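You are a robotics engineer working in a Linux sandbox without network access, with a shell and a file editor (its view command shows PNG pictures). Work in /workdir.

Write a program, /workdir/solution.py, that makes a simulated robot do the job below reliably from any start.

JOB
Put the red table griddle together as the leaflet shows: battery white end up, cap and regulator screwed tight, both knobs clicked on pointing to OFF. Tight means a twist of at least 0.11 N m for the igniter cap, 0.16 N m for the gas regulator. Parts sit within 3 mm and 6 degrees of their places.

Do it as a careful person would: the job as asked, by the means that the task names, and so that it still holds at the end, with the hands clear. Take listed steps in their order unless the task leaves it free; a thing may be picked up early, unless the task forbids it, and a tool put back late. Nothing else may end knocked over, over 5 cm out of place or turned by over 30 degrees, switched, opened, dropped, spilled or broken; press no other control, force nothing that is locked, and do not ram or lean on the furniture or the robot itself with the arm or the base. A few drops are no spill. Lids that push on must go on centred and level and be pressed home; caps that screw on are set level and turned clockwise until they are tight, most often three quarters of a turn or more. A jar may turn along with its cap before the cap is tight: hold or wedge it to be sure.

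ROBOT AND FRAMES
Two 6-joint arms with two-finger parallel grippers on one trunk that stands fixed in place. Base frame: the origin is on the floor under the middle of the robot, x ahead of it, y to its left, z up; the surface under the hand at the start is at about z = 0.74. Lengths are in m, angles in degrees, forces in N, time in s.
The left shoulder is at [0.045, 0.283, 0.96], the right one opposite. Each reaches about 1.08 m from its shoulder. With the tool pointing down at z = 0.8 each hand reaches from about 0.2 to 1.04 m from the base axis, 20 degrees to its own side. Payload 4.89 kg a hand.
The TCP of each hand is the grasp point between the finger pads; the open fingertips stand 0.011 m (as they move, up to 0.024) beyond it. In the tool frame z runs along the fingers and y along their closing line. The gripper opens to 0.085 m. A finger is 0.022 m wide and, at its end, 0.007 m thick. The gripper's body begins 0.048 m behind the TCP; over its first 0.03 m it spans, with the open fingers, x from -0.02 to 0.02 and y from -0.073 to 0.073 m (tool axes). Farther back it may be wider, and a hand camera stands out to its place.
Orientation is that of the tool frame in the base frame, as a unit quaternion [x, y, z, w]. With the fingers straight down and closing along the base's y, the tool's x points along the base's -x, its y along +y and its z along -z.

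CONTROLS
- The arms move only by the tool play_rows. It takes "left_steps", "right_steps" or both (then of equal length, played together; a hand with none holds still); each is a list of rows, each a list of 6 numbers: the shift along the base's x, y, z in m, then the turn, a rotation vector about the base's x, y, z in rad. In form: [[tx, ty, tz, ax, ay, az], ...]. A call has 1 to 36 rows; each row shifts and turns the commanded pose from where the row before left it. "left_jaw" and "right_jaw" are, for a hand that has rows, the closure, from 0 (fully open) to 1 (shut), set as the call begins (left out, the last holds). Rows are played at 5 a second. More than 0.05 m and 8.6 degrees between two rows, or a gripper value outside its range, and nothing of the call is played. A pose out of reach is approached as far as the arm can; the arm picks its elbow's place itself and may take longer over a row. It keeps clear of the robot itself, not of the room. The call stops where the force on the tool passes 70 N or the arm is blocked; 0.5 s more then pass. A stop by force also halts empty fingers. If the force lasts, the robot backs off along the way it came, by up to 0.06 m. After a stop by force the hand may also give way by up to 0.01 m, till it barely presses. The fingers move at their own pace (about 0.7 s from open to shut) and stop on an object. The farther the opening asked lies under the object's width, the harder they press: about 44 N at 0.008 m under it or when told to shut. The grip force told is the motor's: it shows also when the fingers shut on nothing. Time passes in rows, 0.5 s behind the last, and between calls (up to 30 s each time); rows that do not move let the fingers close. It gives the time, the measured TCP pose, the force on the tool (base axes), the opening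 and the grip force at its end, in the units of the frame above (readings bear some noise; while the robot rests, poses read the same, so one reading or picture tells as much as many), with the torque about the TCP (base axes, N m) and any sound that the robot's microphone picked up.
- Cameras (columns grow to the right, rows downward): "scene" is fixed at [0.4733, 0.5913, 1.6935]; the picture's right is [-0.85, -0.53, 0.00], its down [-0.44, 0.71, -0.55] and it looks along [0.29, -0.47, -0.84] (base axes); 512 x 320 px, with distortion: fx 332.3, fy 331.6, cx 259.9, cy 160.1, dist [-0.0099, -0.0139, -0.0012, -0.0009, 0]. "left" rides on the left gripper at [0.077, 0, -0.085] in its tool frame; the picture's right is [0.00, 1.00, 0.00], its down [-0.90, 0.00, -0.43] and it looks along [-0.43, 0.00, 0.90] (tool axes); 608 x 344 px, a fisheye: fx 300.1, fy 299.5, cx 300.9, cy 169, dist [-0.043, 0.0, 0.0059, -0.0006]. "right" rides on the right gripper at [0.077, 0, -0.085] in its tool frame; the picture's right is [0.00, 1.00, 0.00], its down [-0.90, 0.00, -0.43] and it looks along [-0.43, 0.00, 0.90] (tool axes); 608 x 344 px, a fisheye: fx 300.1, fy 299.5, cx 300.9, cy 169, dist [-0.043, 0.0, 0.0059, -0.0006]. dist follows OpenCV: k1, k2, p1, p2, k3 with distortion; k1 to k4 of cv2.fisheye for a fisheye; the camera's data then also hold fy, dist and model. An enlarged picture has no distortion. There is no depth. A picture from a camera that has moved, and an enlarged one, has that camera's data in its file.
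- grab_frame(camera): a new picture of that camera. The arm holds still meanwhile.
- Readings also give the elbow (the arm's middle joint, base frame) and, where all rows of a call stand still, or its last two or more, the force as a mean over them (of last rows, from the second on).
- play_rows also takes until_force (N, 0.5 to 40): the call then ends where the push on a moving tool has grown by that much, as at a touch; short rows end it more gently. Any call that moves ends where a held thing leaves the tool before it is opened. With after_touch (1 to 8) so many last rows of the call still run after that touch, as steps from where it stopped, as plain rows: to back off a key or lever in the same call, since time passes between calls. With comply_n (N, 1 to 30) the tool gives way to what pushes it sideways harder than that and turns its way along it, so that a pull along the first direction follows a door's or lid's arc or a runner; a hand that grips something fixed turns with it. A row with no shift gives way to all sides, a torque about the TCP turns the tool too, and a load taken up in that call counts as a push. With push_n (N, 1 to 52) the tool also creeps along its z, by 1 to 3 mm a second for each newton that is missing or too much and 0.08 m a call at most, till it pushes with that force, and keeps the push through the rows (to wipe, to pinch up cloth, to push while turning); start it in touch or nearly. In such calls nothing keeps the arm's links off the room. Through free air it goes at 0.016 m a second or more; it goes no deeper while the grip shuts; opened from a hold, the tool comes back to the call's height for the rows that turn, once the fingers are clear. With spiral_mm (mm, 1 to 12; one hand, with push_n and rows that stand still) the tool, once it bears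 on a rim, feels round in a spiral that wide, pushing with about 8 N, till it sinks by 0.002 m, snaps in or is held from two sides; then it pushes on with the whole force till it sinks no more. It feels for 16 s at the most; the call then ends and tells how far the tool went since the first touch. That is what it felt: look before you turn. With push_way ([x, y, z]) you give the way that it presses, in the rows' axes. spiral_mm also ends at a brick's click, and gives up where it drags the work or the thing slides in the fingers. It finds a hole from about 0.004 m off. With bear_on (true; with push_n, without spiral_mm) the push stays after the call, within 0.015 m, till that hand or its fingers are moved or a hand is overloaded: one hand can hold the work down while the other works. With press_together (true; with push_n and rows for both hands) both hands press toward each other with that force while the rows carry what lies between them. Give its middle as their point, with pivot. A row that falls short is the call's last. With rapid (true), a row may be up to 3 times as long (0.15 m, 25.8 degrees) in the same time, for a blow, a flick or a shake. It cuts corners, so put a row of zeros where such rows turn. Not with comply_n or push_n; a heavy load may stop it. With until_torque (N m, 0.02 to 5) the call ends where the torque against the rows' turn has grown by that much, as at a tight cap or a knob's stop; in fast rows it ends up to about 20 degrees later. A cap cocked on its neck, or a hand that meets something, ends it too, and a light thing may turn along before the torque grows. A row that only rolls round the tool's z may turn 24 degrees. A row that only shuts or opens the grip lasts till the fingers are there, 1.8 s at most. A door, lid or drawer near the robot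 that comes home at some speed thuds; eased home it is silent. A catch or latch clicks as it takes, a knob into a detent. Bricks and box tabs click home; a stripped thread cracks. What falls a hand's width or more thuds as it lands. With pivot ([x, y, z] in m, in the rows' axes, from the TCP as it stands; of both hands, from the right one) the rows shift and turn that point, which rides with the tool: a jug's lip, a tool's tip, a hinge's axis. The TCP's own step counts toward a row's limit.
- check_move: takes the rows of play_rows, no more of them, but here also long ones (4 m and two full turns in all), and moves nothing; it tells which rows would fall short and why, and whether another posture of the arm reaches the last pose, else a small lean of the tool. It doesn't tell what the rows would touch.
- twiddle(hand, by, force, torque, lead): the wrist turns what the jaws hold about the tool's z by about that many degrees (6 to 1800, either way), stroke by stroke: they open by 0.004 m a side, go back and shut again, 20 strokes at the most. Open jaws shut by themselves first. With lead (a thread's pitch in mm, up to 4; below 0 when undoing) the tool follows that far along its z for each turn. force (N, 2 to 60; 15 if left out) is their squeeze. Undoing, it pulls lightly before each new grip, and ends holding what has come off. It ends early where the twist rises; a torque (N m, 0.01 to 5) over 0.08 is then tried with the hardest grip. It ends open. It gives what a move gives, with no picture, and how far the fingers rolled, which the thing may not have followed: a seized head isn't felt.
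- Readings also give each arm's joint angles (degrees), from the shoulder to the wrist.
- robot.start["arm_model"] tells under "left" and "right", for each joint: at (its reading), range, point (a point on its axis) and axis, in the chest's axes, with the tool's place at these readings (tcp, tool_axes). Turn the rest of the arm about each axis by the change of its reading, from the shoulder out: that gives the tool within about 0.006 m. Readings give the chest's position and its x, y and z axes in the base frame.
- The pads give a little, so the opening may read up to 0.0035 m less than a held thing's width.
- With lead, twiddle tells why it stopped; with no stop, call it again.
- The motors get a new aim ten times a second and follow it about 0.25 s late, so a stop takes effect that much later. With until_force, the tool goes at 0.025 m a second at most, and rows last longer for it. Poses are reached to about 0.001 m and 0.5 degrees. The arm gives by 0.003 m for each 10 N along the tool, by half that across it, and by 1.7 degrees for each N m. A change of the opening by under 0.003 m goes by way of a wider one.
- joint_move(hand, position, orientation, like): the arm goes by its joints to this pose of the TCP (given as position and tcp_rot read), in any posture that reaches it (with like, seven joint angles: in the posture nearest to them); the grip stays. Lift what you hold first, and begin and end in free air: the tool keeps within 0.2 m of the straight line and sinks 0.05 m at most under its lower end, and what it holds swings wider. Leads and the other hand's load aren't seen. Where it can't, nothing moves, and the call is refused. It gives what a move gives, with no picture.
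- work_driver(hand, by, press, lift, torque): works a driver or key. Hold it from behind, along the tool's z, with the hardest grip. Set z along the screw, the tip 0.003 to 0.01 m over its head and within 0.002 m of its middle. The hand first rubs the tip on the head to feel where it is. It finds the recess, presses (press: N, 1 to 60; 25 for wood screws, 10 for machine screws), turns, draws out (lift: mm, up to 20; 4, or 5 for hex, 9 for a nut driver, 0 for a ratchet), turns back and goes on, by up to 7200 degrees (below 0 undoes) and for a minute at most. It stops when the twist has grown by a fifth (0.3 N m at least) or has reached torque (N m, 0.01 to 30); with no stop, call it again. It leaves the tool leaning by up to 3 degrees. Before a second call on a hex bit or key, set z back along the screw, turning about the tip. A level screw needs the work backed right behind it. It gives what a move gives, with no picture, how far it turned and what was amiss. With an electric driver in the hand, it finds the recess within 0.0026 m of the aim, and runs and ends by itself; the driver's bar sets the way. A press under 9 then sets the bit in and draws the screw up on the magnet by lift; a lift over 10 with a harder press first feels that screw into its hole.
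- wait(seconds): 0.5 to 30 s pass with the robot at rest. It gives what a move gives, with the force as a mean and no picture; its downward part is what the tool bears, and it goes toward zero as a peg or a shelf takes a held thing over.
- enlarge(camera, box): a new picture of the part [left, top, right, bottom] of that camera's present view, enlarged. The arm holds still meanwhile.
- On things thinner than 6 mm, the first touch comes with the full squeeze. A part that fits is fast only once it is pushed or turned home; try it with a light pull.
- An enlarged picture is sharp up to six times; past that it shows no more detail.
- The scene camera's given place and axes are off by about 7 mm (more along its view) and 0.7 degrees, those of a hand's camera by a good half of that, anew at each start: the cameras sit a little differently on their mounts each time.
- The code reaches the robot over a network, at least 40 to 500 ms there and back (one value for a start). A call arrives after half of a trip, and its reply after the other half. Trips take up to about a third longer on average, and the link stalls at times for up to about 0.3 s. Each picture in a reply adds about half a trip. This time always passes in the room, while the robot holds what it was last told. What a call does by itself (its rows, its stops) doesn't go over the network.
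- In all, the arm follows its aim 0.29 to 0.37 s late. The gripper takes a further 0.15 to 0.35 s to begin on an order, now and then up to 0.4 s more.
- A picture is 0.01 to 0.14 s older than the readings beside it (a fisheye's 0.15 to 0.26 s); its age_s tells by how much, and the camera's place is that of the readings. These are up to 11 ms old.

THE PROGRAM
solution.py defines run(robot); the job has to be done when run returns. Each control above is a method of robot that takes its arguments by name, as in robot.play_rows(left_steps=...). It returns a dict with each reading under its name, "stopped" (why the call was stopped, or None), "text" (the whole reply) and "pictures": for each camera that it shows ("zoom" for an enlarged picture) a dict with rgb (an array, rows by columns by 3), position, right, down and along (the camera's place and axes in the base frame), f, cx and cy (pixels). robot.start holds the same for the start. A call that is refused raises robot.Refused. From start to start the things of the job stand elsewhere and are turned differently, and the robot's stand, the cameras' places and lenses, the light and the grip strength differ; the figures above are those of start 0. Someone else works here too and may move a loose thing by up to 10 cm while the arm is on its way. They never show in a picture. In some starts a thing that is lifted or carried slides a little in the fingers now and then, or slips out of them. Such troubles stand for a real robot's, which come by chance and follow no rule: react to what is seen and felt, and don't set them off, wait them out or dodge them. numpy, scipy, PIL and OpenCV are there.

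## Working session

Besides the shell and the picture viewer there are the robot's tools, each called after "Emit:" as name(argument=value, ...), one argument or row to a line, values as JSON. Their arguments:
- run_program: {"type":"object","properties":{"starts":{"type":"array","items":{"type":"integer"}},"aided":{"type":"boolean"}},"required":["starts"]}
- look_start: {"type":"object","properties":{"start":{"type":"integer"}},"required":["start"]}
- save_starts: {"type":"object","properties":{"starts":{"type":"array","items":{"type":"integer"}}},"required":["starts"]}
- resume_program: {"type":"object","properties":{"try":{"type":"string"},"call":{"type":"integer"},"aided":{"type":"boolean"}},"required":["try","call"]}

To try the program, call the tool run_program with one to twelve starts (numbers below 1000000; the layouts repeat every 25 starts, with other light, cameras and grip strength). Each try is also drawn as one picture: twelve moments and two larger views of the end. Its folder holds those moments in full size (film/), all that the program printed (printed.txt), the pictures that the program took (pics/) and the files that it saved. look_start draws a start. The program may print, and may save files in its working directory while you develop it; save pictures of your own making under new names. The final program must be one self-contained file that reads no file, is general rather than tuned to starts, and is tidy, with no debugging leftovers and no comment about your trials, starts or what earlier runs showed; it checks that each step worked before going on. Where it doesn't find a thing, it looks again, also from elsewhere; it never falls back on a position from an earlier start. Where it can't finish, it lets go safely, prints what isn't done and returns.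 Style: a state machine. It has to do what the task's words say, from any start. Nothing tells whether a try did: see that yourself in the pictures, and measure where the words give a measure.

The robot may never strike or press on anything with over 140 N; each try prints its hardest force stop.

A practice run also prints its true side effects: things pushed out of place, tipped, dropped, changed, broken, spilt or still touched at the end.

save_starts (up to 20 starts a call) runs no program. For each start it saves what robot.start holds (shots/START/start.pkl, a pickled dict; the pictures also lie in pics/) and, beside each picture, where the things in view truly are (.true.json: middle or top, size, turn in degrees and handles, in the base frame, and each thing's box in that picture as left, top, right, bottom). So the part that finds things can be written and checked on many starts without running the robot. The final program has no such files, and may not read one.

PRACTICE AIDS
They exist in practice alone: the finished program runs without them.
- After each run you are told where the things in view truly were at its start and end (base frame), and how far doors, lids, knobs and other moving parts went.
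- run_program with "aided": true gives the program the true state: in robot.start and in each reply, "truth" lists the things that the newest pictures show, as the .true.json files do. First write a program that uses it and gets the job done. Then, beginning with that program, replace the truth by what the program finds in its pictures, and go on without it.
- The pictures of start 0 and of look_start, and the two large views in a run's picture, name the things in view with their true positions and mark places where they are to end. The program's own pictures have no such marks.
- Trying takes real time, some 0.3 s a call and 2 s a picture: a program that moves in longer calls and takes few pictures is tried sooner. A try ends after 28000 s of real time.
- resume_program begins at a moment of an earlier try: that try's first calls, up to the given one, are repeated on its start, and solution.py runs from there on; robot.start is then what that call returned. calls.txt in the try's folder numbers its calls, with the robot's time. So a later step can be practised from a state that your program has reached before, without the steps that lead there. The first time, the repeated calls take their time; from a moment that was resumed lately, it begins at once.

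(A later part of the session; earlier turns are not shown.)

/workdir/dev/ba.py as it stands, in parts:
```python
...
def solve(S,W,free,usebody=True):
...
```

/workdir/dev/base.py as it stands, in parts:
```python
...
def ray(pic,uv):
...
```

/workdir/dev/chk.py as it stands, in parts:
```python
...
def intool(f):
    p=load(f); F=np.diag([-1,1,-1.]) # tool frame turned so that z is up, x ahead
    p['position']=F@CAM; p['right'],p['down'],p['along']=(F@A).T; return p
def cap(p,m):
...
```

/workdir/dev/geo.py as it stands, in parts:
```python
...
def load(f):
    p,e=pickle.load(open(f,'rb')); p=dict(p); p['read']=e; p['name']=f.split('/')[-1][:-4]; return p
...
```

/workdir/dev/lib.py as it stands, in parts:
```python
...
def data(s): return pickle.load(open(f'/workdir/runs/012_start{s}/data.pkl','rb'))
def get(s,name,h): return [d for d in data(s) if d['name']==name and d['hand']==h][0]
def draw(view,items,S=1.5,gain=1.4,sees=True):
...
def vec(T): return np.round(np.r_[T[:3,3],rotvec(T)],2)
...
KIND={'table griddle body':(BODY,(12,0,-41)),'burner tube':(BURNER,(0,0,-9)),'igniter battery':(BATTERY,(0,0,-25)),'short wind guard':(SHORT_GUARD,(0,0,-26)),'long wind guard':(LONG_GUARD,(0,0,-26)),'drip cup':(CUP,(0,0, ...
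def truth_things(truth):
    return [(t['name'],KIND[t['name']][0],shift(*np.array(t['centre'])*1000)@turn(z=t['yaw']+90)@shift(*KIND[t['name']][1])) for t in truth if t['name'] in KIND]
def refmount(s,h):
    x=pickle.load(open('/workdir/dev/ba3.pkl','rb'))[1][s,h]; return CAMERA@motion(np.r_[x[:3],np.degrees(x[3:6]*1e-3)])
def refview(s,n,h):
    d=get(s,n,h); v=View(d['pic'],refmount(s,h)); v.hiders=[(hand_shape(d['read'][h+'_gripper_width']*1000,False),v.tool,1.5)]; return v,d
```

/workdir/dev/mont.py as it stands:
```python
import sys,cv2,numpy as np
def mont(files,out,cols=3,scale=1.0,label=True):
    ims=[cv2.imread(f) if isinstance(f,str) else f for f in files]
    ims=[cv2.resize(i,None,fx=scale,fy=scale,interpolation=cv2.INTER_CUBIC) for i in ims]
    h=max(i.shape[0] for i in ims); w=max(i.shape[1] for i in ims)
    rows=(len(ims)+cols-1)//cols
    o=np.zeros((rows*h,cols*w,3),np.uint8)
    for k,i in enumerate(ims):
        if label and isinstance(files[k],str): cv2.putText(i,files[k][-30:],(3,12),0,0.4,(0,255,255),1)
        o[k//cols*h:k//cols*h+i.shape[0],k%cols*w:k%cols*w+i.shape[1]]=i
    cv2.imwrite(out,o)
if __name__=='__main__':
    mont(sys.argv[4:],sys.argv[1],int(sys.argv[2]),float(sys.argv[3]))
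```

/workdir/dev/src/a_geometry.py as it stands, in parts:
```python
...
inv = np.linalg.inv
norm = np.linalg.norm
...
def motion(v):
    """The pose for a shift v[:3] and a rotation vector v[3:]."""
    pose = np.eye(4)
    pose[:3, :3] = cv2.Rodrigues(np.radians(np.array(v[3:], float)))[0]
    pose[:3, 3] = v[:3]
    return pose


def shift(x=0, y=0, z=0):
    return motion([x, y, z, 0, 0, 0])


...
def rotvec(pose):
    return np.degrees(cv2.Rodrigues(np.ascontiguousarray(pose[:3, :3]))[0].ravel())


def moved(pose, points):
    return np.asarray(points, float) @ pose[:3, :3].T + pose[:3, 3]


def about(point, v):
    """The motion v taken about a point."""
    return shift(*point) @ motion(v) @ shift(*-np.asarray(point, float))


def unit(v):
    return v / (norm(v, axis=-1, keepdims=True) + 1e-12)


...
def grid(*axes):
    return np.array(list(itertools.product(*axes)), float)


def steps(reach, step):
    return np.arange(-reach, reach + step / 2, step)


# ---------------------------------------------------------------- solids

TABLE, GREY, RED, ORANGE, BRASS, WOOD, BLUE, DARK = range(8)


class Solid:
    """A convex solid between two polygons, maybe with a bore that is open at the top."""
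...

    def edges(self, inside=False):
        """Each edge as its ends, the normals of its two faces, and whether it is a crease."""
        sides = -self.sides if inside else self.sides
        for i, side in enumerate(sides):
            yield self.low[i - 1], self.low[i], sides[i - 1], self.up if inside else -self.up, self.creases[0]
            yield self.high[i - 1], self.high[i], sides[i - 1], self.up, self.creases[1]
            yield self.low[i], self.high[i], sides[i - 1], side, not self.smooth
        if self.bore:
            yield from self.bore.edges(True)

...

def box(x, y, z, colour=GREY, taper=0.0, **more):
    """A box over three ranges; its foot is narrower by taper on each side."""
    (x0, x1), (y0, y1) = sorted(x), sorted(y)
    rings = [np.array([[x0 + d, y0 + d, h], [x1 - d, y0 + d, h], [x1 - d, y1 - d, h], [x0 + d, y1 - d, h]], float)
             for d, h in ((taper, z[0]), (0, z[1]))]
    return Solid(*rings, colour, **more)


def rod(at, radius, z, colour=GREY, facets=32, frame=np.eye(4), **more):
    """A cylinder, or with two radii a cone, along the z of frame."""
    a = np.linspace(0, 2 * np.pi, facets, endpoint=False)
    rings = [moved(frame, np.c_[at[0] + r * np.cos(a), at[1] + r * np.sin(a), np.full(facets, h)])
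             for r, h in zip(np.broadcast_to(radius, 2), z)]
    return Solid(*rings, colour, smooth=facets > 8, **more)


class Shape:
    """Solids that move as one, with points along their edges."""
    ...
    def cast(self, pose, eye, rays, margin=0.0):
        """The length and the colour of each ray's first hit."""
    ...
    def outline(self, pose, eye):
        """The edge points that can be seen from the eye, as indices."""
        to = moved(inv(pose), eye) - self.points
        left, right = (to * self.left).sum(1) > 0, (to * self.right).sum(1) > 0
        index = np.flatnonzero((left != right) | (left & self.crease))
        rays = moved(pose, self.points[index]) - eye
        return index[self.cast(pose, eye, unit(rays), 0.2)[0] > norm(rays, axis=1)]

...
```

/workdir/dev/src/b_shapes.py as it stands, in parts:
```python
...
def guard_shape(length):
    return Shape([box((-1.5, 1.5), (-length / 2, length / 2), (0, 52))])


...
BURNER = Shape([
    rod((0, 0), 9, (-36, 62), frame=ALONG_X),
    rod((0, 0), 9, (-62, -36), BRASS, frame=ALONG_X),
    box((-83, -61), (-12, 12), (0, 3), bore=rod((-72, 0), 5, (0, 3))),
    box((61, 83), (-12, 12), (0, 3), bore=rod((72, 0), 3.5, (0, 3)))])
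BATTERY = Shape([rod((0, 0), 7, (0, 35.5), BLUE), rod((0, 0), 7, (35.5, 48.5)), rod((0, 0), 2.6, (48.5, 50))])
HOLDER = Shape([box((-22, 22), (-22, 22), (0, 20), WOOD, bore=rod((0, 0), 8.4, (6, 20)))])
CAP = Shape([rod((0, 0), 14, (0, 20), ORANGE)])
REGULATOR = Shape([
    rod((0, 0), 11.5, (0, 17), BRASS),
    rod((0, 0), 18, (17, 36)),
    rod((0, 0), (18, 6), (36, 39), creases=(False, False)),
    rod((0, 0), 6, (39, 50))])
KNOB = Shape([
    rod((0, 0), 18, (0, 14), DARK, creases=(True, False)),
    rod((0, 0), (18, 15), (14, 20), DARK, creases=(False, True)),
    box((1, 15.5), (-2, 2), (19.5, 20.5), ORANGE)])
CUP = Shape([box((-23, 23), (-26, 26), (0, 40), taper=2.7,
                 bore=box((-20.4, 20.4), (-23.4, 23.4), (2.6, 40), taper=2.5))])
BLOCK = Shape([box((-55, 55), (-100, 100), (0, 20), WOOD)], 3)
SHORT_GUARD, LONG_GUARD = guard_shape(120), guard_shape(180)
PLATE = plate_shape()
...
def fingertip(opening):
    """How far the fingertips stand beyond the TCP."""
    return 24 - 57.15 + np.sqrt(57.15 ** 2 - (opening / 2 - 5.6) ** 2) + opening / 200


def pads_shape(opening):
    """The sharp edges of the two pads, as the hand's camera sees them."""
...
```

View /workdir/dev/m.png

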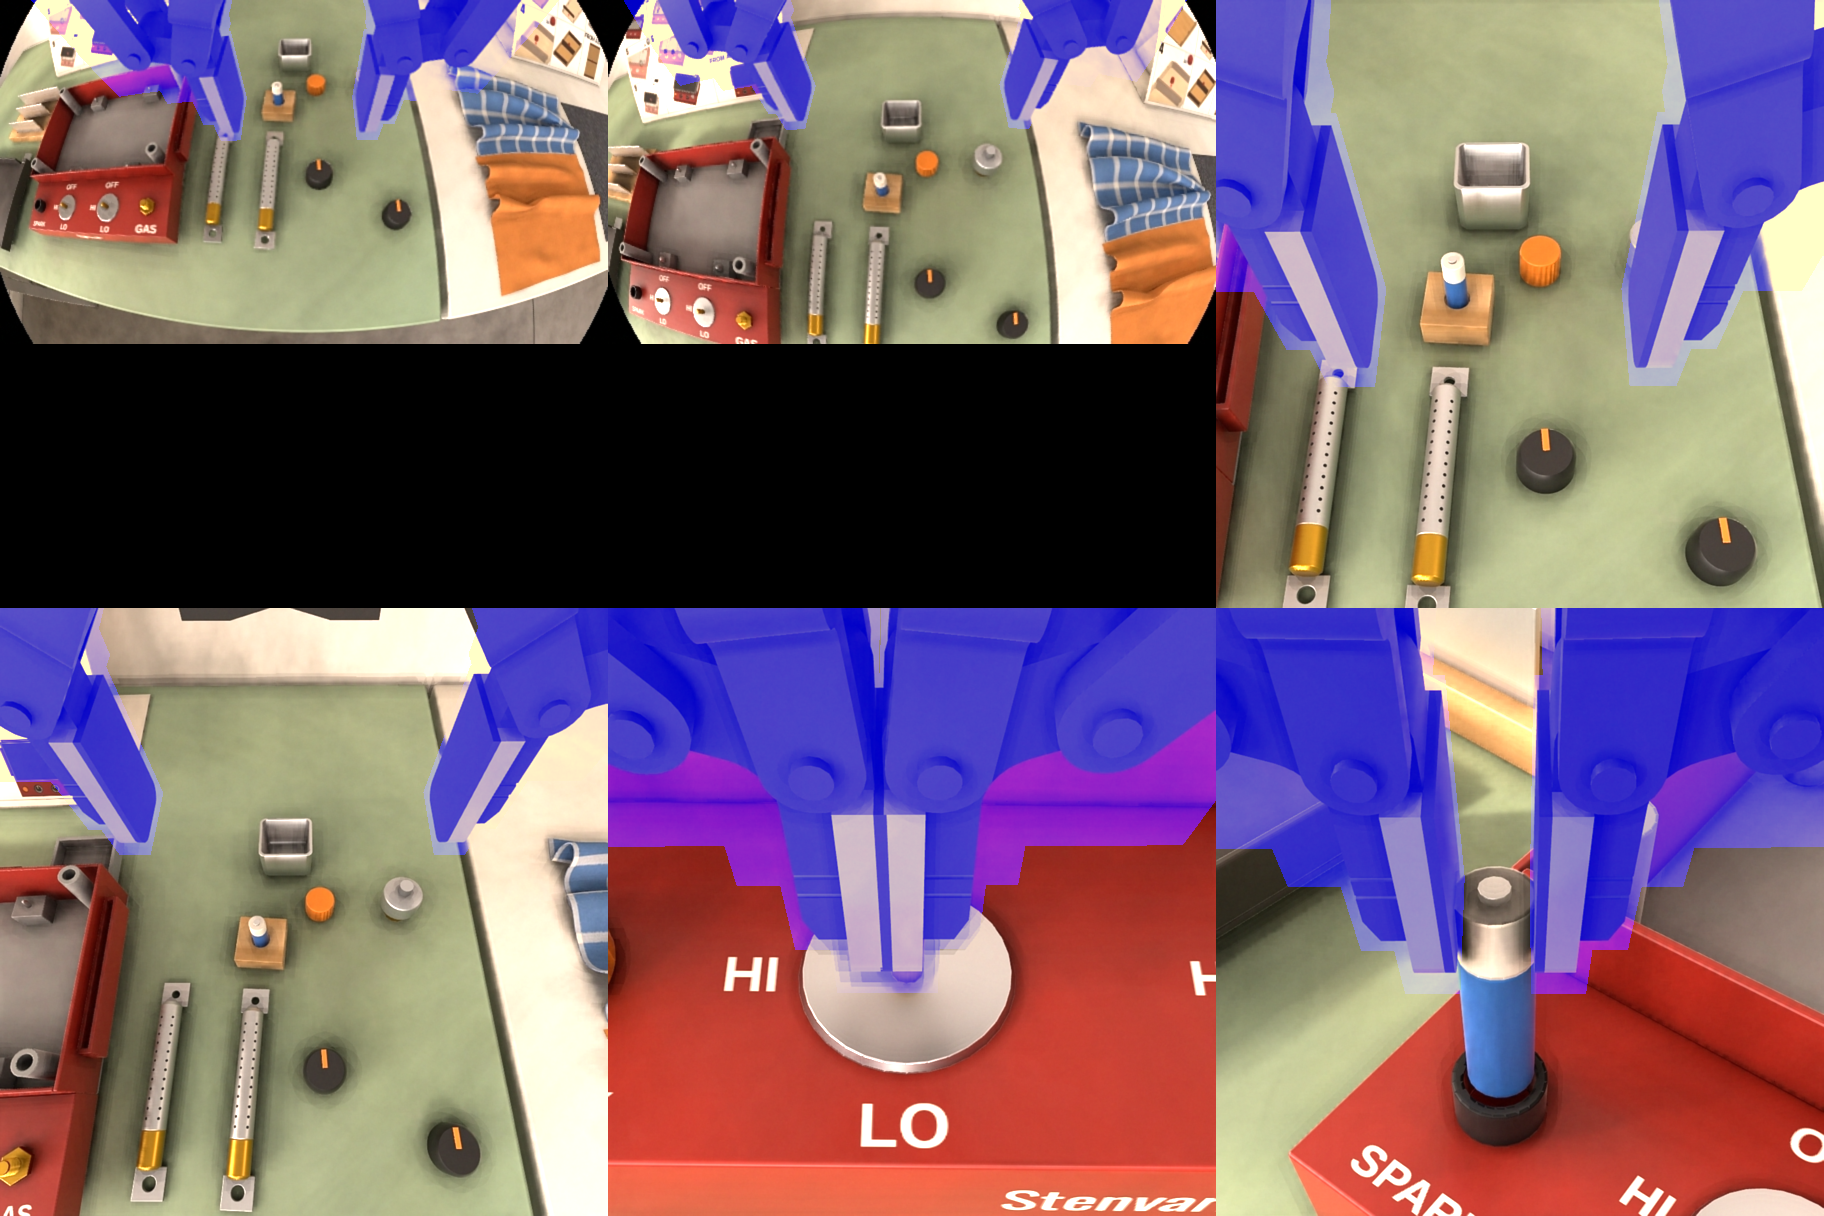

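```bash
cd /workdir/dev && cat > src/c_vision.py <<'E'


# ---------------------------------------------------------------- pictures

# Red over green and blue over green, as logarithms against the table's, for each colour but DARK.
HUES = np.float32([[0, 0], [0.12, 0.17], [0.9, 0.07], [0.62, -0.6], [0.36, -0.8], [0.3, -0.15], [-0.35, 0.58]])
ALIKE = np.eye(8)
ALIKE[[GREY, DARK, BRASS, BRASS, ORANGE], [DARK, GREY, ORANGE, WOOD, WOOD]] = 0.5, 0.3, 0.5, 0.4, 0.3


class View:
    """A picture from a hand's camera. mount is that camera's pose on the tool, tint the table's hue in it."""

    def __init__(self, picture, mount, tint=None):
        given = np.eye(4)
        u, _, vt = np.linalg.svd(np.c_[picture['right'], picture['down'], picture['along']])
        given[:3, :3], given[:3, 3] = u @ vt, np.array(picture['position']) * 1000
        self.tool = given @ inv(CAMERA)
        self.camera = self.tool @ mount
        self.eye = self.camera[:3, 3]
        self.focal = np.array([picture['f'], picture.get('fy', picture['f'])])
        self.middle = np.array([picture['cx'], picture['cy']])
        self.fisheye = picture['dist'] if picture.get('model') == 'fisheye' else None
        self.hiders = []
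        self.rgb = cv2.GaussianBlur(picture['rgb'].astype(np.float32), (0, 0), 0.6)
        self.size = np.array(self.rgb.shape[1::-1])
        self.contrast = np.sqrt(self.rgb + 4) @ np.float32([[6, 22, 11], [6, -22, 11], [6, 0, -22]])
        self.tint, self.labels = self.colours(tint)

    def colours(self, tint):
        """The table's hue, found here if not given, and each pixel's colour."""
        logs = np.log(self.rgb + 8)
        hue, light = logs[..., ::2] - logs[..., 1:2], logs.mean(2)
        if tint is None:
            green = -hue.sum(2)
            low, high = np.percentile(green, [86, 94])
            tint = np.median(hue[(green >= low) & (green <= high)], 0)
        labels = (((hue - tint)[..., None, :] - HUES) ** 2).sum(3).argmin(2)
        table = np.r_[light[labels == TABLE], light[labels == RED] + 0.5, light.mean()]
        labels[(labels == GREY) & (light < np.median(table) - 0.55)] = DARK
        return tint, labels

    def among(self, hiders):
        """The same view with more known shapes in it, each as (shape, pose, margin)."""
        view = copy.copy(self)
        view.hiders = self.hiders + hiders
        vars(view).pop('free', None)
        return view

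    def bend(self, theta):
        return np.polyval(np.r_[self.fisheye[::-1], 1], theta ** 2)

    def project(self, points):
        local = moved(inv(self.camera), points)
        if self.fisheye is None:
            return self.middle + self.focal * local[..., :2] / np.maximum(local[..., 2:], 1)
        theta = np.arctan2(norm(local[..., :2], axis=-1, keepdims=True), local[..., 2:])
        return self.middle + self.focal * unit(local[..., :2]) * theta * self.bend(theta)

    def rays(self, pixels):
        flat = (pixels - self.middle) / self.focal
        theta = radius = norm(flat, axis=1, keepdims=True)
        if self.fisheye is None:
            theta = np.arctan(radius)
        else:
            for _ in range(5):
                theta = radius / self.bend(theta)
        return np.c_[unit(flat) * np.sin(theta), np.cos(theta)] @ self.camera[:3, :3].T

    def free_along(self, rays):
        """How far the sight is free of known shapes along each ray."""
        free = np.where(rays @ self.camera[:3, 2] > 0.55, np.inf, 0)
        for shape, pose, margin in self.hiders:
            free = np.minimum(free, shape.cast(pose, self.eye, rays, -margin)[0] + 2 * margin)
        return free

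    @cached_property
    def free(self):
        """free_along as a picture, with a blind border."""
        columns, rows = (np.arange(2, size, 4) for size in self.size)
        free = self.free_along(self.rays(grid(columns, rows))).reshape(len(columns), len(rows)).T
        free = cv2.resize(free, tuple(self.size), interpolation=cv2.INTER_NEAREST)
        return np.pad(free[1:-1, 1:-1], 1)

    def sees(self, points):
        pixels, rays = self.project(points), points - self.eye
        return ((pixels > 4) & (pixels < self.size - 5)).all(1) & (self.free_along(unit(rays)) > norm(rays, axis=1))

    def index(self, pixels):
        return tuple(np.clip(pixels[..., k] + 0.5, 0, self.size[k] - 1).astype(int) for k in (1, 0))

    @staticmethod
    def sample(image, pixels):
        lots = np.array_split(np.clip(pixels, -10, 2000).astype(np.float32), len(pixels) // 30000 + 1)
        return np.concatenate([cv2.remap(image, lot, None, cv2.INTER_LINEAR, borderMode=cv2.BORDER_REPLICATE)
                               for lot in lots])

    def likeness(self, shape, pose, offsets=np.zeros((1, 3))):
        """How well the colours on the shape and round it agree, from 0 to 1, for each shift of the pose."""
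        middle = moved(pose, shape.centre)
        band = 4 + shape.radius / 12
        corners = self.project(moved(pose, shape.hull))
        pad = band * self.focal[0] / norm(middle - self.eye)
        low, high = np.maximum(corners.min(0) - pad, -60), np.minimum(corners.max(0) + pad, self.size + 60)
        if (high - low).min() < 8:
            return np.zeros(len(offsets))
        pitch = np.sqrt((high - low).prod() / 900)
        rays = self.rays(grid(*(np.arange(a, b, pitch) for a, b in zip(low, high))))
        depth, colour = shape.cast(pose, self.eye, rays)
        depth = np.where(np.isfinite(depth), depth, shape.cast(pose, self.eye, rays, -band)[0] + band)
        rays, depth, colour = (a[np.isfinite(depth)] for a in (rays, depth, colour))
        if (colour == TABLE).all():
            return np.zeros(len(offsets))
        weight = np.bincount(colour)[colour] ** -0.6
        weight = np.where(colour == TABLE, 0.35 / max((colour == TABLE).sum(), 1),
                          0.65 * weight / weight[colour != TABLE].sum())
        alike = ALIKE.copy()
        alike[TABLE, 1:] = 0.7
        alike[TABLE, shape.colours] = 0.2
        points = self.eye + rays * depth[:, None]
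        pixels = self.project(points)
        rates = np.array([self.project(points + axis) - pixels for axis in np.eye(3)])
        at = self.index(pixels + np.tensordot(offsets, rates, 1))
        seen = self.free[at] > depth - 3
        return ((alike[colour, self.labels[at]] * seen) @ weight + 0.03) / (seen @ weight + 0.08)

    def edge_points(self, shape, pose):
        """The shape's edge points in view: their places, their pixels and the edges' normals there."""
        index = shape.outline(pose, self.eye)
        points, tangents = moved(pose, shape.points[index]), shape.tangents[index] @ pose[:3, :3].T
        pixels = self.project(points)
        keep = np.flatnonzero(self.sees(points) & (np.abs((unit(points - self.eye) * tangents).sum(1)) < 0.96))
        keep = keep[np.unique(np.round(pixels[keep] / 3) @ [1, 1000], return_index=True)[1]]
        along = unit(self.project(points[keep] + 0.1 * tangents[keep]) - pixels[keep])
        return points[keep], pixels[keep], along[:, ::-1] * [1, -1]

    def edge_profiles(self, pixels, normals, reach):
        """The strength of an edge at each half pixel along the normals, up to reach either way."""
        line = pixels[:, None] + steps(reach + 3, 0.5)[:, None] * normals[:, None]
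        beside = 1.3 * (normals[:, ::-1] * [1, -1])[:, None]
        profile = sum(self.sample(self.contrast, line + k * beside) for k in (-1, 0, 1)) / 3
        slope = cv2.filter2D(profile, -1, np.float32([[-0.06, -0.22, -0.38, 0, 0.38, 0.22, 0.06]]))
        return norm(slope, axis=2)[:, 6:-6]

    def nearest_edges(self, pixels, normals, reach):
        """The offset and the strength of the edge that best fits each point."""
        strength, offsets = self.edge_profiles(pixels, normals, reach + 0.5), steps(reach, 0.5)
        before, here, after = strength[:, :-2], strength[:, 1:-1], strength[:, 2:]
        merit = ((here >= before) & (here > after)) * np.sqrt(here) * np.exp(-(offsets / reach) ** 2)
        best = np.arange(len(pixels)), merit.argmax(1)
        curve = np.minimum(before[best] - 2 * here[best] + after[best], -1e-6)
        between = np.clip(0.25 * (before[best] - after[best]) / curve, -0.5, 0.5)
        return offsets[best[1]] + between, here[best] * (merit[best] > 0)


def fit(shape, pose, view, spread, prior=None, reaches=(8, 5, 3, 2, 2)):
    """Draws a pose onto the edges in the view; gives it with the share of edge points that then lie on an edge.

    spread tells how far the pose may be off the prior, as a motion about the shape's middle in the prior's axes.
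    """
    prior = pose if prior is None else prior
    frame = prior @ shift(*shape.centre)
    spread, support = np.array(spread, float), 0.0
    nudges = [frame @ motion(0.01 * axis) @ inv(frame) for axis in np.eye(6)]
    for reach in reaches:
        points, pixels, normals = view.edge_points(shape, pose)
        if len(points) < 8:
            return pose, 0.0
        misses, strength = view.nearest_edges(pixels, normals, reach)
        rates = ((view.project(np.array([moved(n, points) for n in nudges])) - pixels) * normals).sum(2).T / 0.01
        weights = np.clip(strength / 8 - 0.2, 0, 1)
        off = inv(frame) @ pose @ shift(*shape.centre)
        step = np.zeros(6)
        for scale in reach * np.array([1, 0.6, 0.4, 0.3, 0.3]):
            trust = weights / (1 + ((misses - rates @ step) / scale) ** 2) ** 2 / (4 * reach)
            step = np.linalg.solve(rates.T @ (rates * trust[:, None]) + np.diag(spread ** -2),
                                   rates.T @ (trust * misses) - np.r_[off[:3, 3], rotvec(off)] / spread ** 2)
        pose = frame @ motion(step) @ inv(frame) @ pose
        support = float(np.mean((np.abs(misses - rates @ step) < 1.5) & (weights > 0.1)))
    return pose, support


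def best_edges(shape, poses, view, offsets, blur=2.0):
    """Of the poses, each with all the shifts, takes the one that lays most edges on edges."""
    smooth = cv2.GaussianBlur(view.contrast, (0, 0), blur)
    slopes = [cv2.Sobel(smooth, -1, *axis) * blur / 8 for axis in ((1, 0), (0, 1))]
    tensor = np.dstack([(slopes[i] * slopes[j]).sum(2) for i, j in ((0, 0), (0, 1), (1, 1))])
    best = 0, poses[0]
    for pose in poses:
        points, _, normals = view.edge_points(shape, pose)
        if len(points) >= 8:
            points, normals = points[::len(points) // 200 + 1], normals[::len(points) // 200 + 1]
            found = view.sample(tensor, view.project(points + offsets[:, None]))
            across = (found * np.c_[normals[:, 0] ** 2, 2 * normals.prod(1), normals[:, 1] ** 2]).sum(2)
            merit = (across / (found[..., 0] + found[..., 2] + 60)).sum(1) / (len(points) + 10)
            if merit.max() > best[0]:
                best = merit.max(), shift(*offsets[merit.argmax()]) @ pose
    return best[1]


def spun(shape, pose, degrees):
    """The pose turned about the upright through the shape's middle."""
    return about(moved(pose, shape.centre), [0, 0, 0, 0, 0, degrees]) @ pose


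def best_colours(shape, pose, view, reach, pitch, yaws):
    """Tries the pose with level shifts up to reach and with the yaws; gives (likeness, pose) pairs, best first."""
    offsets, middle = grid(steps(reach, pitch), steps(reach, pitch), [0]), moved(pose, shape.centre)
    if reach > 6 * pitch:
        points = middle + offsets
        at = view.index(view.project(points))
        likely = np.isin(view.labels[at], shape.colours) & (view.free[at] > norm(points - view.eye, axis=1) - 9)
        offsets = offsets[likely | (shape.radius > 100)]
    tiles, found = np.round(offsets / (13 * pitch)) @ [1, 1000, 0], []
    for tile in np.unique(tiles):
        lot = offsets[tiles == tile]
        for yaw in yaws:
            tried = shift(*lot.mean(0)) @ spun(shape, pose, yaw)
            likeness = view.likeness(shape, tried, lot - lot.mean(0))
            found.append((likeness.max(), shift(*lot[likeness.argmax()] - lot.mean(0)) @ tried))
    return sorted(found, key=lambda pair: -pair[0])


def search(shape, pose, view, reach, yaws, spread):
    """Looks for a resting shape round a pose; gives the best find as (likeness, edge support, pose)."""
    pitch, finds, tried = max(3.0, shape.radius / 12), [(0.0, 0.0, pose)], []
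    fine = np.array([0, -0.4, 0.4, -0.2, 0.2]) * np.diff(yaws).min() if len(yaws) > 1 else [0]
    rough = best_colours(shape, pose, view, reach, pitch, yaws)
    for likeness, found in rough:
        if likeness < max(0.5, rough[0][0] - 0.1) or len(tried) == 4:
            break
        if all(norm(found[:3, 3] - other[:3, 3]) > 3 * pitch or norm(rotvec(found @ inv(other))) > 50
               for other in tried):
            tried.append(found)
            found = best_colours(shape, found, view, pitch, pitch / 4, fine)[0][1]
            found, support = fit(shape, found, view, spread)
            finds.append((view.likeness(shape, found)[0], support, found))
    return max(finds, key=lambda find: find[0] + 0.5 * find[1])


def camera_mount(picture, opening):
    """The camera's pose on the tool, from the pads' light side faces; None if they are not made out."""
    view, pads = View(picture, CAMERA), pads_shape(opening)
    tip, marks = fingertip(opening), []
    for side in (1, -1):
        marks += [(11, side * (opening / 2 + y), tip - z, sign) for z in range(12, 36, 4)
                  for y, sign in ((0.6, -1), (2.5, 1), (5.7, 1), (7.6, -1))]
        marks += [(11, side * (opening / 2 + y), tip - z, sign) for y in (2.5, 3.5, 4.5, 5.5)
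                  for z, sign in ((39.2, -1), (36.5, 1))]
    marks = np.array(marks)
    offsets = grid(steps(15, 0.75), steps(15, 0.75), steps(18, 1.5)) @ view.camera[:3, :3].T
    light = view.sample(cv2.GaussianBlur(view.contrast.sum(2), (0, 0), 1.5),
                        view.project(moved(view.tool, marks[:, :3]) + offsets[:, None]))
    pose = shift(*offsets[(light @ marks[:, 3]).argmax()]) @ view.tool
    pose, support = fit(pads, pose, view, [10, 10, 10, 0.35, 0.35, 0.35], view.tool, (3, 3, 2, 2))
    return inv(pose) @ view.camera if support > 0.7 else None
E
cat > t1.py <<'E'
from lib import *
E={}
for s in range(12):
  D=data(s)
  for h in ('left','right'):
    ref=refmount(s,h)
    for d in D:
        n=d['name']
        if d['hand']!=h or n not in('open','half','s2z'): continue
        m=camera_mount(d['pic'],d['read'][h+'_gripper_width']*1000)
        if m is None: print('none',s,h,n); continue
        e=[]
        for P in ((0,0,15),(0,0,80),(0,0,280)):
            c=moved(inv(ref),P); r=m[:3,:3]@c; Q=m[:3,3]+r*(P[2]-m[2,3])/r[2]; e+=list((Q-P)[:2])
        E.setdefault(n,[]).append(np.r_[vec(inv(ref)@m),e])
for n,e in E.items():
    e=np.array(e); print(n,'mean',e.mean(0).round(2)); print('   sd',e.std(0).round(2)); print('   max',np.abs(e).max(0).round(2))
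E
cat > t4.py <<'E'
from lib import *
import sys
REST=[3,3,.4,.1,.1,3]
order=[('table griddle body',1,steps(24,8)),('small cooking plate',1,steps(24,8)),('guard block',1,steps(32,8)),('battery holder',1,steps(37.5,15)),('igniter cap',1,[0]),('control knob',2,steps(170,20)),('burner tube',2,steps(176,8)),('drip cup',1,steps(82.5,15)),('gas regulator',1,[0])]
for s in map(int,sys.argv[1:]):
  for h in('left','right'):
    for n in('s1','s2'):
        v,d=refview(s,n,h); th=truth_things(d['truth']); known=[]; out=[]
        for name,cnt,yaws in order:
            if (h=='left')!=(name in('small cooking plate','guard block')) and 'body' not in name: continue
            sh=KIND[name][0]; c=(840,90) if 'body' in name else (850,410) if h=='left' else (830,-220)
            for k in range(cnt):
                t0=time.time(); l,sup,T=search(sh,shift(*c,740.2),v.among(known),240,yaws,REST)
                e=min([vec(inv(U)@T) for nm,_,U in th if nm==name],key=lambda e:norm(e[:3]))
                if name in('igniter cap','gas regulator'): e[5]=0
                if name=='battery holder': e[5]=(e[5]+45)%90-45
                out.append(f"{name.split()[-1][:4]} {l:.2f} {sup:.2f} {norm(e[:3]):.0f} {e[5]:.0f} {time.time()-t0:.0f}s"+(' !!' if norm(e[:3])>8 or abs(e[5])>5 else ''))
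                if l>.68:
                    known.append((sh,T,2))
                    if sh is HOLDER: known.append((BATTERY,T@shift(z=6),2))
        print(s,h[0],n,' | '.join(out),flush=True)
E
(python t1.py > t1.txt &) ; time python t4.py 0 1 2; cat t1.txt
```

```text
0 l s1 body 0.81 0.85 2 0 2s | plat 0.93 0.65 1 -0 1s | bloc 0.69 0.00 281 -11 2s !!
0 l s2 body 0.85 0.72 1 0 2s | plat 0.88 0.87 1 0 1s | bloc 0.74 0.52 3 2 2s
0 r s1 body 0.82 0.91 1 0 1s | hold 0.81 0.87 1 -0 1s | cap 0.85 0.97 1 0 0s | knob 0.73 0.87 2 8 3s !! | knob 0.73 0.85 2 -6 3s !! | tube 0.89 0.98 1 -0 7s | tube 0.90 0.98 1 -0 7s | cup 0.82 0.24 259 -7 6s !! | regu 0.72 0.56 178 0 1s !!
0 r s2 body 0.85 0.87 1 0 2s | hold 0.81 0.84 1 -0 1s | cap 0.86 0.92 1 0 0s | knob 0.72 0.82 2 6 3s !! | knob 0.73 0.66 2 14 3s !! | tube 0.91 0.96 1 -0 6s | tube 0.90 0.96 1 -0 5s | cup 0.80 0.51 9 -4 5s !! | regu 0.79 0.84 1 0 1s
1 l s1 body 0.81 0.84 2 0 1s | plat 0.94 0.70 2 0 1s | bloc 0.71 0.71 8 -4 2s !!
1 l s2 body 0.82 0.83 1 0 1s | plat 0.92 0.77 2 0 1s | bloc 0.80 0.82 1 0 2s
1 r s1 body 0.81 0.86 2 0 1s | hold 0.81 0.50 7 -8 1s !! | cap 0.85 0.97 1 0 0s | knob 0.76 0.88 2 -8 4s !! | knob 0.79 0.79 2 -4 3s | tube 0.89 0.98 1 0 8s | tube 0.89 0.98 2 1 8s | cup 0.80 0.06 318 -2 5s !! | regu 0.69 0.51 195 0 1s !!
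1 r s2 body 0.82 0.85 2 0 1s | hold 0.80 0.88 2 -1 1s | cap 0.89 0.84 1 0 0s | knob 0.83 0.00 361 8 4s !! | knob 0.80 0.00 353 -100 4s !! | tube 0.91 1.00 2 0 5s | tube 0.90 1.00 2 -0 5s | cup 0.84 0.91 2 -1 5s | regu 0.89 0.88 1 0 1s
2 l s1 body 0.82 0.90 1 -0 1s | plat 0.94 0.76 1 0 1s | bloc 0.63 0.24 134 21 2s !!
2 l s2 body 0.85 0.86 1 -0 1s | plat 0.85 0.86 1 0 1s | bloc 0.76 0.85 1 0 2s
2 r s1 body 0.84 0.92 2 -1 1s | hold 0.76 0.78 5 4 1s | cap 0.86 0.94 2 0 0s | knob 0.73 0.88 2 1 2s | knob 0.72 0.82 2 4 2s | tube 0.91 0.96 2 -0 6s | tube 0.93 0.95 3 -0 5s | cup 0.80 0.00 286 -54 4s !! | regu 0.69 0.42 209 0 1s !!
2 r s2 body 0.83 0.89 2 -0 1s | hold 0.81 0.88 3 1 1s | cap 0.86 0.92 2 0 0s | knob 0.71 0.92 2 -4 2s | knob 0.72 0.91 2 -4 2s | tube 0.91 0.94 2 -0 5s | tube 0.90 0.94 2 -1 6s | cup 0.81 0.07 353 -42 4s !! | regu 0.86 0.83 2 0 1s
open mean [ 0.12 -0.13  0.01  0.05 -0.04  0.03  0.28  0.02  0.3  -0.01  0.43 -0.09]
   sd [0.36 0.37 0.64 0.17 0.16 0.07 0.58 0.02 0.49 0.15 0.92 0.58]
   max [0.82 0.88 1.46 0.38 0.33 0.19 1.74 0.06 1.53 0.25 2.12 0.98]
half mean [ 0.07  0.05 -0.22  0.05 -0.04  0.03  0.02 -0.03  0.13 -0.05  0.35 -0.12]
   sd [0.18 0.24 0.27 0.12 0.09 0.05 0.08 0.02 0.19 0.1  0.6  0.33]
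   max [0.45 0.56 0.86 0.31 0.21 0.14 0.17 0.07 0.48 0.22 1.53 0.74]
s2z mean [ 0.12 -0.24  0.27  0.05 -0.04  0.04  0.51  0.03  0.45  0.01  0.53 -0.05]
   sd [0.4  0.4  0.8  0.17 0.17 0.13 0.71 0.06 0.56 0.18 0.93 0.64]
   max [1.17 0.86 1.74 0.39 0.31 0.56 1.74 0.3  1.54 0.49 2.12 1.65]
real	3m2.912s
user	2m58.980s
sys	0m0.216s
```

```bash
cd /workdir/dev && python - <<'E'
s=open('src/a_geometry.py').read()
s=s.replace("TABLE, GREY, RED, ORANGE, BRASS, WOOD, BLUE, DARK = range(8)","TABLE, GREY, RED, ORANGE, BRASS, WOOD, BLUE, DARK, SHINY = range(9)")
s=s.replace('''    def edges(self, inside=False):''','''    def placed(self, pose):
        return Solid(moved(pose, self.low), moved(pose, self.high), self.colour, self.smooth, self.creases,
                     self.bore and self.bore.placed(pose))

    def edges(self, inside=False):''')
s=s.replace('''def steps(reach, step):
    return np.arange(-reach, reach + step / 2, step)
''','''def steps(reach, step):
    return np.arange(-reach, reach + step / 2, step)


def depth_in(polygon, points):
    """How far the points lie inside a convex polygon, seen from above."""
    inward = unit(np.roll(polygon, -1, 0) - polygon)[:, ::-1] * [-1, 1]
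    return (points[:, :2] @ inward.T - (polygon * inward).sum(1)).min(1)
''')
open('src/a_geometry.py','w').write(s)
s=open('src/b_shapes.py').read()
s=s.replace("(-length / 2, length / 2), (0, 52))])","(-length / 2, length / 2), (0, 52), SHINY)])")
s=s.replace("(0, 40), taper=2.7,","(0, 40), SHINY, taper=2.7,")
open('src/b_shapes.py','w').write(s)
s=open('src/c_vision.py').read()
a=s.index('ALIKE = np.eye'); b=s.index('class View')
s=s[:a]+'''# How well the colour seen (column) speaks for the colour due (row).
ALIKE = np.array([
    [1.0, 0.7, 0.7, 0.7, 0.7, 0.7, 0.7, 0.7],
    [0.0, 1.0, 0.0, 0.0, 0.0, 0.2, 0.0, 0.5],
    [0.0, 0.0, 1.0, 0.0, 0.0, 0.0, 0.0, 0.0],
    [0.0, 0.0, 0.4, 1.0, 0.3, 0.7, 0.0, 0.0],
    [0.0, 0.0, 0.0, 0.6, 1.0, 0.5, 0.0, 0.0],
    [0.0, 0.0, 0.0, 0.0, 0.0, 1.0, 0.0, 0.0],
    [0.0, 0.0, 0.0, 0.0, 0.0, 0.0, 1.0, 0.0],
    [0.0, 0.3, 0.0, 0.0, 0.0, 0.0, 0.0, 1.0],
    [0.3, 1.0, 0.3, 0.0, 0.0, 0.6, 0.0, 0.9]])


'''+s[b:]
a=s.index("        if (colour == TABLE).all():"); b=s.index("    def edge_points")
s=s[:a]+'''        alike = ALIKE.copy()
        alike[TABLE, alike[shape.colours].max(0) == 1] = 0.1
        points = self.eye + rays * depth[:, None]
        pixels = self.project(points)
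        rates = np.array([self.project(points + axis) - pixels for axis in np.eye(3)])
        at = self.index(pixels + np.tensordot(offsets, rates, 1))
        seen = self.free[at] > depth - 3
        agreed, weight = alike[colour, self.labels[at]] * seen, np.bincount(colour)[colour] ** -0.6
        on, around = (weight * part / (weight @ part + 1e-9) for part in (colour != TABLE, colour == TABLE))
        return (agreed @ on + 0.02) / (seen @ on + 0.06) * np.sqrt((agreed @ around + 0.05) / (seen @ around + 0.07))

    def table_points(self):
        """Places on the table's plane where it is seen."""
        rows, columns = np.nonzero(cv2.erode(np.uint8(self.labels == TABLE), np.ones((9, 9)))[::4, ::4])
        rays = self.rays(4.0 * np.c_[columns, rows])
        rays = rays[(rays[:, 2] < -0.45) & (self.free_along(rays) == np.inf)]
        return self.eye + rays * (TABLE_TOP - self.eye[2]) / rays[:, 2:]

'''+s[b:]
s=s.replace("def best_colours(shape, pose, view, reach, pitch, yaws):","def best_colours(shape, pose, view, reach, pitch, yaws, table=None):")
s=s.replace('''        likely = np.isin(view.labels[at], shape.colours) & (view.free[at] > norm(points - view.eye, axis=1) - 9)
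        offsets = offsets[likely | (shape.radius > 100)]''','''        likely = (ALIKE[shape.colours].max(0) > 0.8)[view.labels[at]] | (shape.radius > 100)
        likely &= (view.free[at] > norm(points - view.eye, axis=1) - 9) | (shape.radius > 100)
        offsets = offsets[likely & (depth_in(table, points) > 0)]''')
s=s.replace("    if reach > 6 * pitch:","    if table is not None and reach > 6 * pitch:")
s=s.replace('''        lot = offsets[tiles == tile]
        for yaw in yaws:''','''        lot = offsets[tiles == tile]
        for yaw in yaws if len(lot) > 2 else ():''')
s=s.replace("def search(shape, pose, view, reach, yaws, spread):","def search(shape, pose, view, reach, yaws, spread, table):").replace("rough = best_colours(shape, pose, view, reach, pitch, yaws)","rough = best_colours(shape, pose, view, reach, pitch, yaws, table)")
s=s.replace("max(0.5, rough[0][0] - 0.1)","max(0.4, rough[0][0] - 0.12)")
s=s.replace("[10, 10, 10, 0.35, 0.35, 0.35], view.tool, (3, 3, 2, 2))","[10, 10, 10, 1, 1, 1], view.tool, (4, 4, 3, 2, 2))")
s=s.replace("# Red over green","TABLE_TOP = 740.2\n# Red over green")
open('src/c_vision.py','w').write(s)
s=open('t4.py').read()
s=s.replace("order=[","FULL={BLOCK:Shape(BLOCK.solids+[g.solids[0].placed(shift(x,0,6)) for g,x in((SHORT_GUARD,-40),(SHORT_GUARD,0),(LONG_GUARD,40))]),HOLDER:Shape(HOLDER.solids+[q.placed(shift(z=6)) for q in BATTERY.solids])}\norder=[")
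s=s.replace("  for h in('left','right'):\n","  table=cv2.convexHull(np.vstack([refview(s,n,h)[0].table_points() for n in('s1','s2') for h in('left','right')])[:,:2].astype(np.float32))[:,0]; print(table.min(0),table.max(0),depth_in(table,np.array([[800,0.]])))\n  for h in('left','right'):\n")
s=s.replace("sh=KIND[name][0];","sh=KIND[name][0]; sh=FULL.get(sh,sh);").replace("yaws,REST)","yaws,REST,table)").replace("l>.68","l>.6 and sup>.55").replace("abs(e[5])>5","abs(e[5])>12")
open('t4.py','w').write(s)
E
(python t1.py > t1.txt; python t4.py 4 5 >t4b.txt ) & time python t4.py 0 1 2 3; wait; cat t4b.txt t1.txt
```

```text
[ 593.3373  -394.99585] [1270.5496   787.47284] [205.18751616]
0 l s1 body 0.75 0.85 2 0 2s | plat 0.92 0.65 1 -0 1s | bloc 0.87 0.95 3 1 4s
0 l s2 body 0.81 0.72 1 0 2s | plat 0.85 0.87 1 0 1s | bloc 0.87 0.94 2 -0 4s
0 r s1 body 0.77 0.91 1 0 2s | hold 0.82 0.98 1 -0 3s | cap 0.85 0.97 1 0 0s | knob 0.69 0.88 2 -2 3s | knob 0.70 0.85 1 -2 3s | tube 0.87 0.98 1 -0 6s | tube 0.87 1.00 1 -0 5s | cup 0.77 0.51 16 77 5s !! | regu 0.58 0.56 178 0 1s !!
0 r s2 body 0.82 0.87 1 0 2s | hold 0.83 0.92 1 2 4s | cap 0.86 0.92 1 0 0s | knob 0.68 0.80 2 -2 4s | knob 0.69 0.71 1 -2 4s | tube 0.89 0.96 1 -0 9s | tube 0.88 0.96 1 -0 8s | cup 0.81 0.51 9 -4 8s !! | regu 0.71 0.84 1 0 1s
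[ 591.92163 -395.8708 ] [1267.628    783.21783] [206.30875242]
1 l s1 body 0.75 0.84 2 0 3s | plat 0.93 0.70 2 0 2s | bloc 0.85 0.91 2 2 4s
1 l s2 body 0.77 0.83 1 0 2s | plat 0.91 0.77 2 0 2s | bloc 0.83 0.99 2 0 4s
1 r s1 body 0.75 0.86 2 0 2s | hold 0.59 0.14 145 -38 3s !! | cap 0.85 0.95 1 0 0s | knob 0.72 0.83 2 -4 2s | knob 0.74 0.80 2 8 2s | tube 0.87 0.98 1 0 5s | tube 0.84 0.95 2 1 5s | cup 0.74 0.83 2 -10 5s | regu 0.79 0.26 87 0 1s !!
1 r s2 body 0.78 0.85 2 0 2s | hold 0.80 0.93 2 -0 3s | cap 0.88 0.84 1 0 0s | knob 0.80 0.00 359 -36 4s !! | knob 0.80 0.00 359 -36 4s !! | tube 0.90 1.00 2 0 5s | tube 0.88 1.00 2 -0 5s | cup 0.85 0.91 2 -1 9s | regu 0.85 0.88 1 0 1s
[ 593.2671  -400.03522] [1270.4427   787.67224] [206.53016026]
2 l s1 body 0.77 0.90 1 -0 3s | plat 0.93 0.76 1 0 2s | bloc 0.91 0.99 3 1 5s
2 l s2 body 0.80 0.86 1 -0 3s | plat 0.80 0.86 1 0 2s | bloc 0.83 0.98 1 0 5s
2 r s1 body 0.79 0.92 2 -1 2s | hold 0.81 0.89 3 4 4s | cap 0.86 0.94 2 0 0s | knob 0.69 0.89 1 -3 3s | knob 0.69 0.83 2 -0 3s | tube 0.90 0.96 2 -0 7s | tube 0.92 0.95 3 -0 8s | cup 0.72 0.44 139 -41 5s !! | regu 0.59 0.92 3 0 1s
2 r s2 body 0.78 0.88 2 -0 2s | hold 0.82 0.95 3 -1 3s | cap 0.87 0.92 2 0 0s | knob 0.67 0.97 2 -8 2s | knob 0.67 0.86 2 -8 3s | tube 0.89 0.94 2 -0 6s | tube 0.88 0.94 2 -1 5s | cup 0.73 0.66 2 0 4s | regu 0.80 0.83 2 0 1s
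[ 592.5387  -399.72342] [1269.5117  789.4203] [206.77131503]
3 l s1 body 0.77 0.86 1 -0 2s | plat 0.91 0.61 2 0 2s | bloc 0.91 0.98 1 1 3s
3 l s2 body 0.75 0.79 1 -0 3s | plat 0.86 0.80 2 1 2s | bloc 0.87 0.83 0 1 4s
3 r s1 body 0.76 0.93 3 -0 2s | hold 0.77 1.00 3 4 2s | cap 0.87 0.88 2 0 0s | knob 0.67 0.93 2 0 2s | knob 0.71 0.89 2 -4 2s | tube 0.88 0.95 2 0 4s | tube 0.86 0.96 2 -1 4s | cup 0.72 0.68 1 15 4s !! | regu 0.70 0.45 237 0 1s !!
3 r s2 body 0.83 0.88 3 -0 2s | hold 0.83 0.99 3 3 3s | cap 0.88 1.00 2 0 0s | knob 0.64 0.89 2 1 2s | knob 0.66 0.90 2 -3 2s | tube 0.81 0.92 4 2 5s | tube 0.85 0.93 3 1 5s | cup 0.75 0.62 2 8 4s | regu 0.81 0.94 2 0 1s
[ 592.51276 -402.4751 ] [1269.6178  788.8686] [206.20778156]
4 l s1 body 0.76 0.84 1 -0 3s | plat 0.93 0.75 1 1 2s | bloc 0.91 0.99 1 -0 4s
4 l s2 body 0.82 0.87 1 0 2s | plat 0.86 0.81 2 0 2s | bloc 0.83 0.98 1 -0 4s
4 r s1 body 0.80 0.91 2 0 2s | hold 0.82 0.97 3 -1 4s | cap 0.86 1.00 3 0 0s | knob 0.66 0.93 2 -3 2s | knob 0.69 0.90 2 -3 2s | tube 0.87 0.98 2 0 6s | tube 0.87 1.00 2 0 6s | cup 0.76 0.52 6 84 5s !! | regu 0.59 0.62 333 0 1s !!
4 r s2 body 0.83 0.88 2 0 2s | hold 0.83 0.99 2 -1 4s | cap 0.86 1.00 2 0 0s | knob 0.64 0.45 255 -159 3s !! | knob 0.64 0.45 255 -159 3s !! | tube 0.87 0.77 1 -0 8s | tube 0.88 0.97 2 -1 11s | cup 0.79 0.71 275 107 9s !! | regu 0.75 0.82 2 0 1s
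[ 592.85767 -399.51434] [1274.1041   788.71765] [207.03619344]
5 l s1 body 0.79 0.83 2 0 3s | plat 0.93 0.76 1 0 2s | bloc 0.87 0.96 1 0 4s
5 l s2 body 0.83 0.83 2 0 2s | plat 0.88 0.66 2 1 2s | bloc 0.79 0.97 3 1 4s
5 r s1 body 0.75 0.83 2 0 3s | hold 0.81 0.95 3 -0 3s | cap 0.85 0.94 1 0 0s | knob 0.67 0.67 1 10 4s | knob 0.58 0.70 4 -34 4s !! | tube 0.86 0.98 3 -0 7s | tube 0.86 0.98 3 -0 5s | cup 0.76 0.71 22 2 5s !! | regu 0.59 0.50 163 0 1s !!
5 r s2 body 0.82 0.80 3 0 2s | hold 0.78 0.99 2 2 4s | cap 0.87 0.82 1 0 0s | knob 0.66 0.62 1 2 4s | knob 0.66 0.64 1 2 3s | tube 0.80 0.59 2 -1 7s | tube 0.80 0.93 3 -0 8s | cup 0.82 0.72 175 -16 7s !! | regu 0.81 0.79 2 0 1s
open mean [ 0.1  -0.11 -0.08  0.02 -0.02  0.05  0.17  0.04  0.19  0.05  0.26  0.06]
   sd [0.46 0.2  0.45 0.08 0.07 0.33 0.38 0.21 0.29 0.33 0.45 0.71]
   max [1.35 0.76 1.29 0.18 0.2  1.01 1.64 0.63 1.22 1.02 1.25 2.24]
half mean [ 0.05  0.06 -0.23  0.06 -0.03  0.02  0.02 -0.02  0.13 -0.05  0.38 -0.11]
   sd [0.1  0.16 0.26 0.07 0.04 0.02 0.06 0.01 0.08 0.04 0.25 0.15]
   max [0.32 0.38 0.87 0.19 0.16 0.07 0.15 0.05 0.33 0.18 0.89 0.57]
s2z mean [ 0.19 -0.19  0.12  0.04 -0.02  0.13  0.36  0.09  0.33  0.14  0.39  0.28]
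   sd [0.4  0.32 0.68 0.07 0.07 0.29 0.58 0.2  0.39 0.32 0.4  0.73]
   max [1.41 0.95 1.58 0.16 0.18 0.92 1.64 0.63 1.22 1.06 1.13 2.47]
real	5m1.971s
user	7m27.688s
sys	0m15.870s
```

```bash
cd /workdir/dev && python - <<'E'
s=open('src/a_geometry.py').read()
a=s.index('def box('); b=s.index('def rod(')
s=s[:a]+'''def box(x, y, z, colour=GREY, **more):
    (x0, x1), (y0, y1) = sorted(x), sorted(y)
    return Solid(*(np.array([[x0, y0, h], [x1, y0, h], [x1, y1, h], [x0, y1, h]], float) for h in z), colour, **more)


def tub(core, radius, z, colour=GREY, **more):
    """A tapering box with round corners; core holds the half sizes between the corners' centres."""
    a = np.radians([quarter + part for quarter in range(0, 360, 90) for part in (0, 30, 60, 90)])
    centres = np.repeat([[1, 1], [-1, 1], [-1, -1], [1, -1]], 4, 0) * core
    rings = [np.c_[centres + r * np.c_[np.cos(a), np.sin(a)], np.full(16, h)] for r, h in zip(radius, z)]
    return Solid(*rings, colour, smooth=True, **more)


'''+s[b:]
open('src/a_geometry.py','w').write(s)
s=open('src/b_shapes.py').read()
a=s.index('CUP ='); b=s.index('BLOCK =')
s=s[:a]+"CUP = Shape([tub((15, 18), (5.3, 8), (0, 40), SHINY, bore=tub((15, 18), (3, 5.5), (2.6, 40)))])\n"+s[b:]
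open('src/b_shapes.py','w').write(s)
s=open('src/c_vision.py').read()
s=s.replace("        return (agreed @ on + 0.02) / (seen @ on + 0.06) * np.sqrt((agreed @ around + 0.05) / (seen @ around + 0.07))","        return (agreed @ on / np.maximum(seen @ on, 0.7 if shape.radius < 60 else 0.3)\n                * np.sqrt((agreed @ around + 0.05) / (seen @ around + 0.07)))")
s=s.replace("depth_in(table, points) > 0)","depth_in(table, points) > 10)")
open('src/c_vision.py','w').write(s)
E
cat > t5.py <<'E'
from lib import *
th=truth_things(get(0,'s1','right')['truth']); ims=[]
for f,sh in (('cup_2',CUP),('cup_3',CUP),('knob_0',KNOB),('knob_1',KNOB),('reg_1',REGULATOR),('reg_2',REGULATOR),('cap_1',CAP),('batt_2',BATTERY),('burner_1',BURNER),('burner_2',BURNER),('guard_2',SHORT_GUARD),('plate_3',PLATE)):
    h='left' if sh in(PLATE,SHORT_GUARD) else 'right'
    v=View(pickle.load(open(f'../runs/005_start0/{f}.pkl','rb'))[0],refmount(0,h))
    T=min([U for _,s,U in th if s is sh],key=lambda U:norm(v.project(U[:3,3])-304))
    T2,sup=fit(sh,T,v,[3,3,.4,.1,.1,3],reaches=(16,12,8,5,3,3)); print(f,vec(inv(T)@T2),round(sup,2),v.likeness(sh,T2).round(2),round(v.focal[0]/norm(v.eye-T[:3,3]),1),'px/mm')
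    ims.append(draw(v,[(sh,T2)],.75,1.6))
mont(ims,'m.png',4,1)
E
python t5.py
```

```text
cup_2 [ 0.59  1.57 -0.13 -0.    0.02  0.19] 0.61 [0.82] 6.2 px/mm
cup_3 [ 0.61  1.65  0.04 -0.01  0.    1.09] 0.42 [0.75] 6.2 px/mm
knob_0 [ 1.54  0.89 -0.04  0.   -0.   -0.48] 0.73 [0.8] 8.2 px/mm
knob_1 [ 1.67  0.77 -0.06  0.    0.   -0.26] 0.69 [0.83] 8.3 px/mm
reg_1 [ 1.81  1.09 -0.06  0.   -0.01  0.17] 0.74 [0.84] 6.8 px/mm
reg_2 [ 1.95  1.17  0.03  0.   -0.    0.08] 0.68 [0.86] 6.9 px/mm
cap_1 [ 1.53  1.48 -0.01  0.    0.    0.03] 0.62 [0.97] 8.2 px/mm
batt_2 [ 1.33  1.29  0.    0.   -0.   -0.01] 0.68 [0.71] 7.0 px/mm
burner_1 [ 1.6   1.43 -0.07 -0.    0.   -0.18] 0.84 [0.89] 2.6 px/mm
burner_2 [ 1.18  1.24 -0.07 -0.    0.01 -0.16] 0.89 [0.88] 2.6 px/mm
guard_2 [ 0.77 -1.35  0.01  0.   -0.   -0.18] 0.79 [0.7] 2.1 px/mm
plate_3 [-0.14  0.58 -0.08  0.02  0.   -0.2 ] 0.75 [0.66] 1.4 px/mm
```

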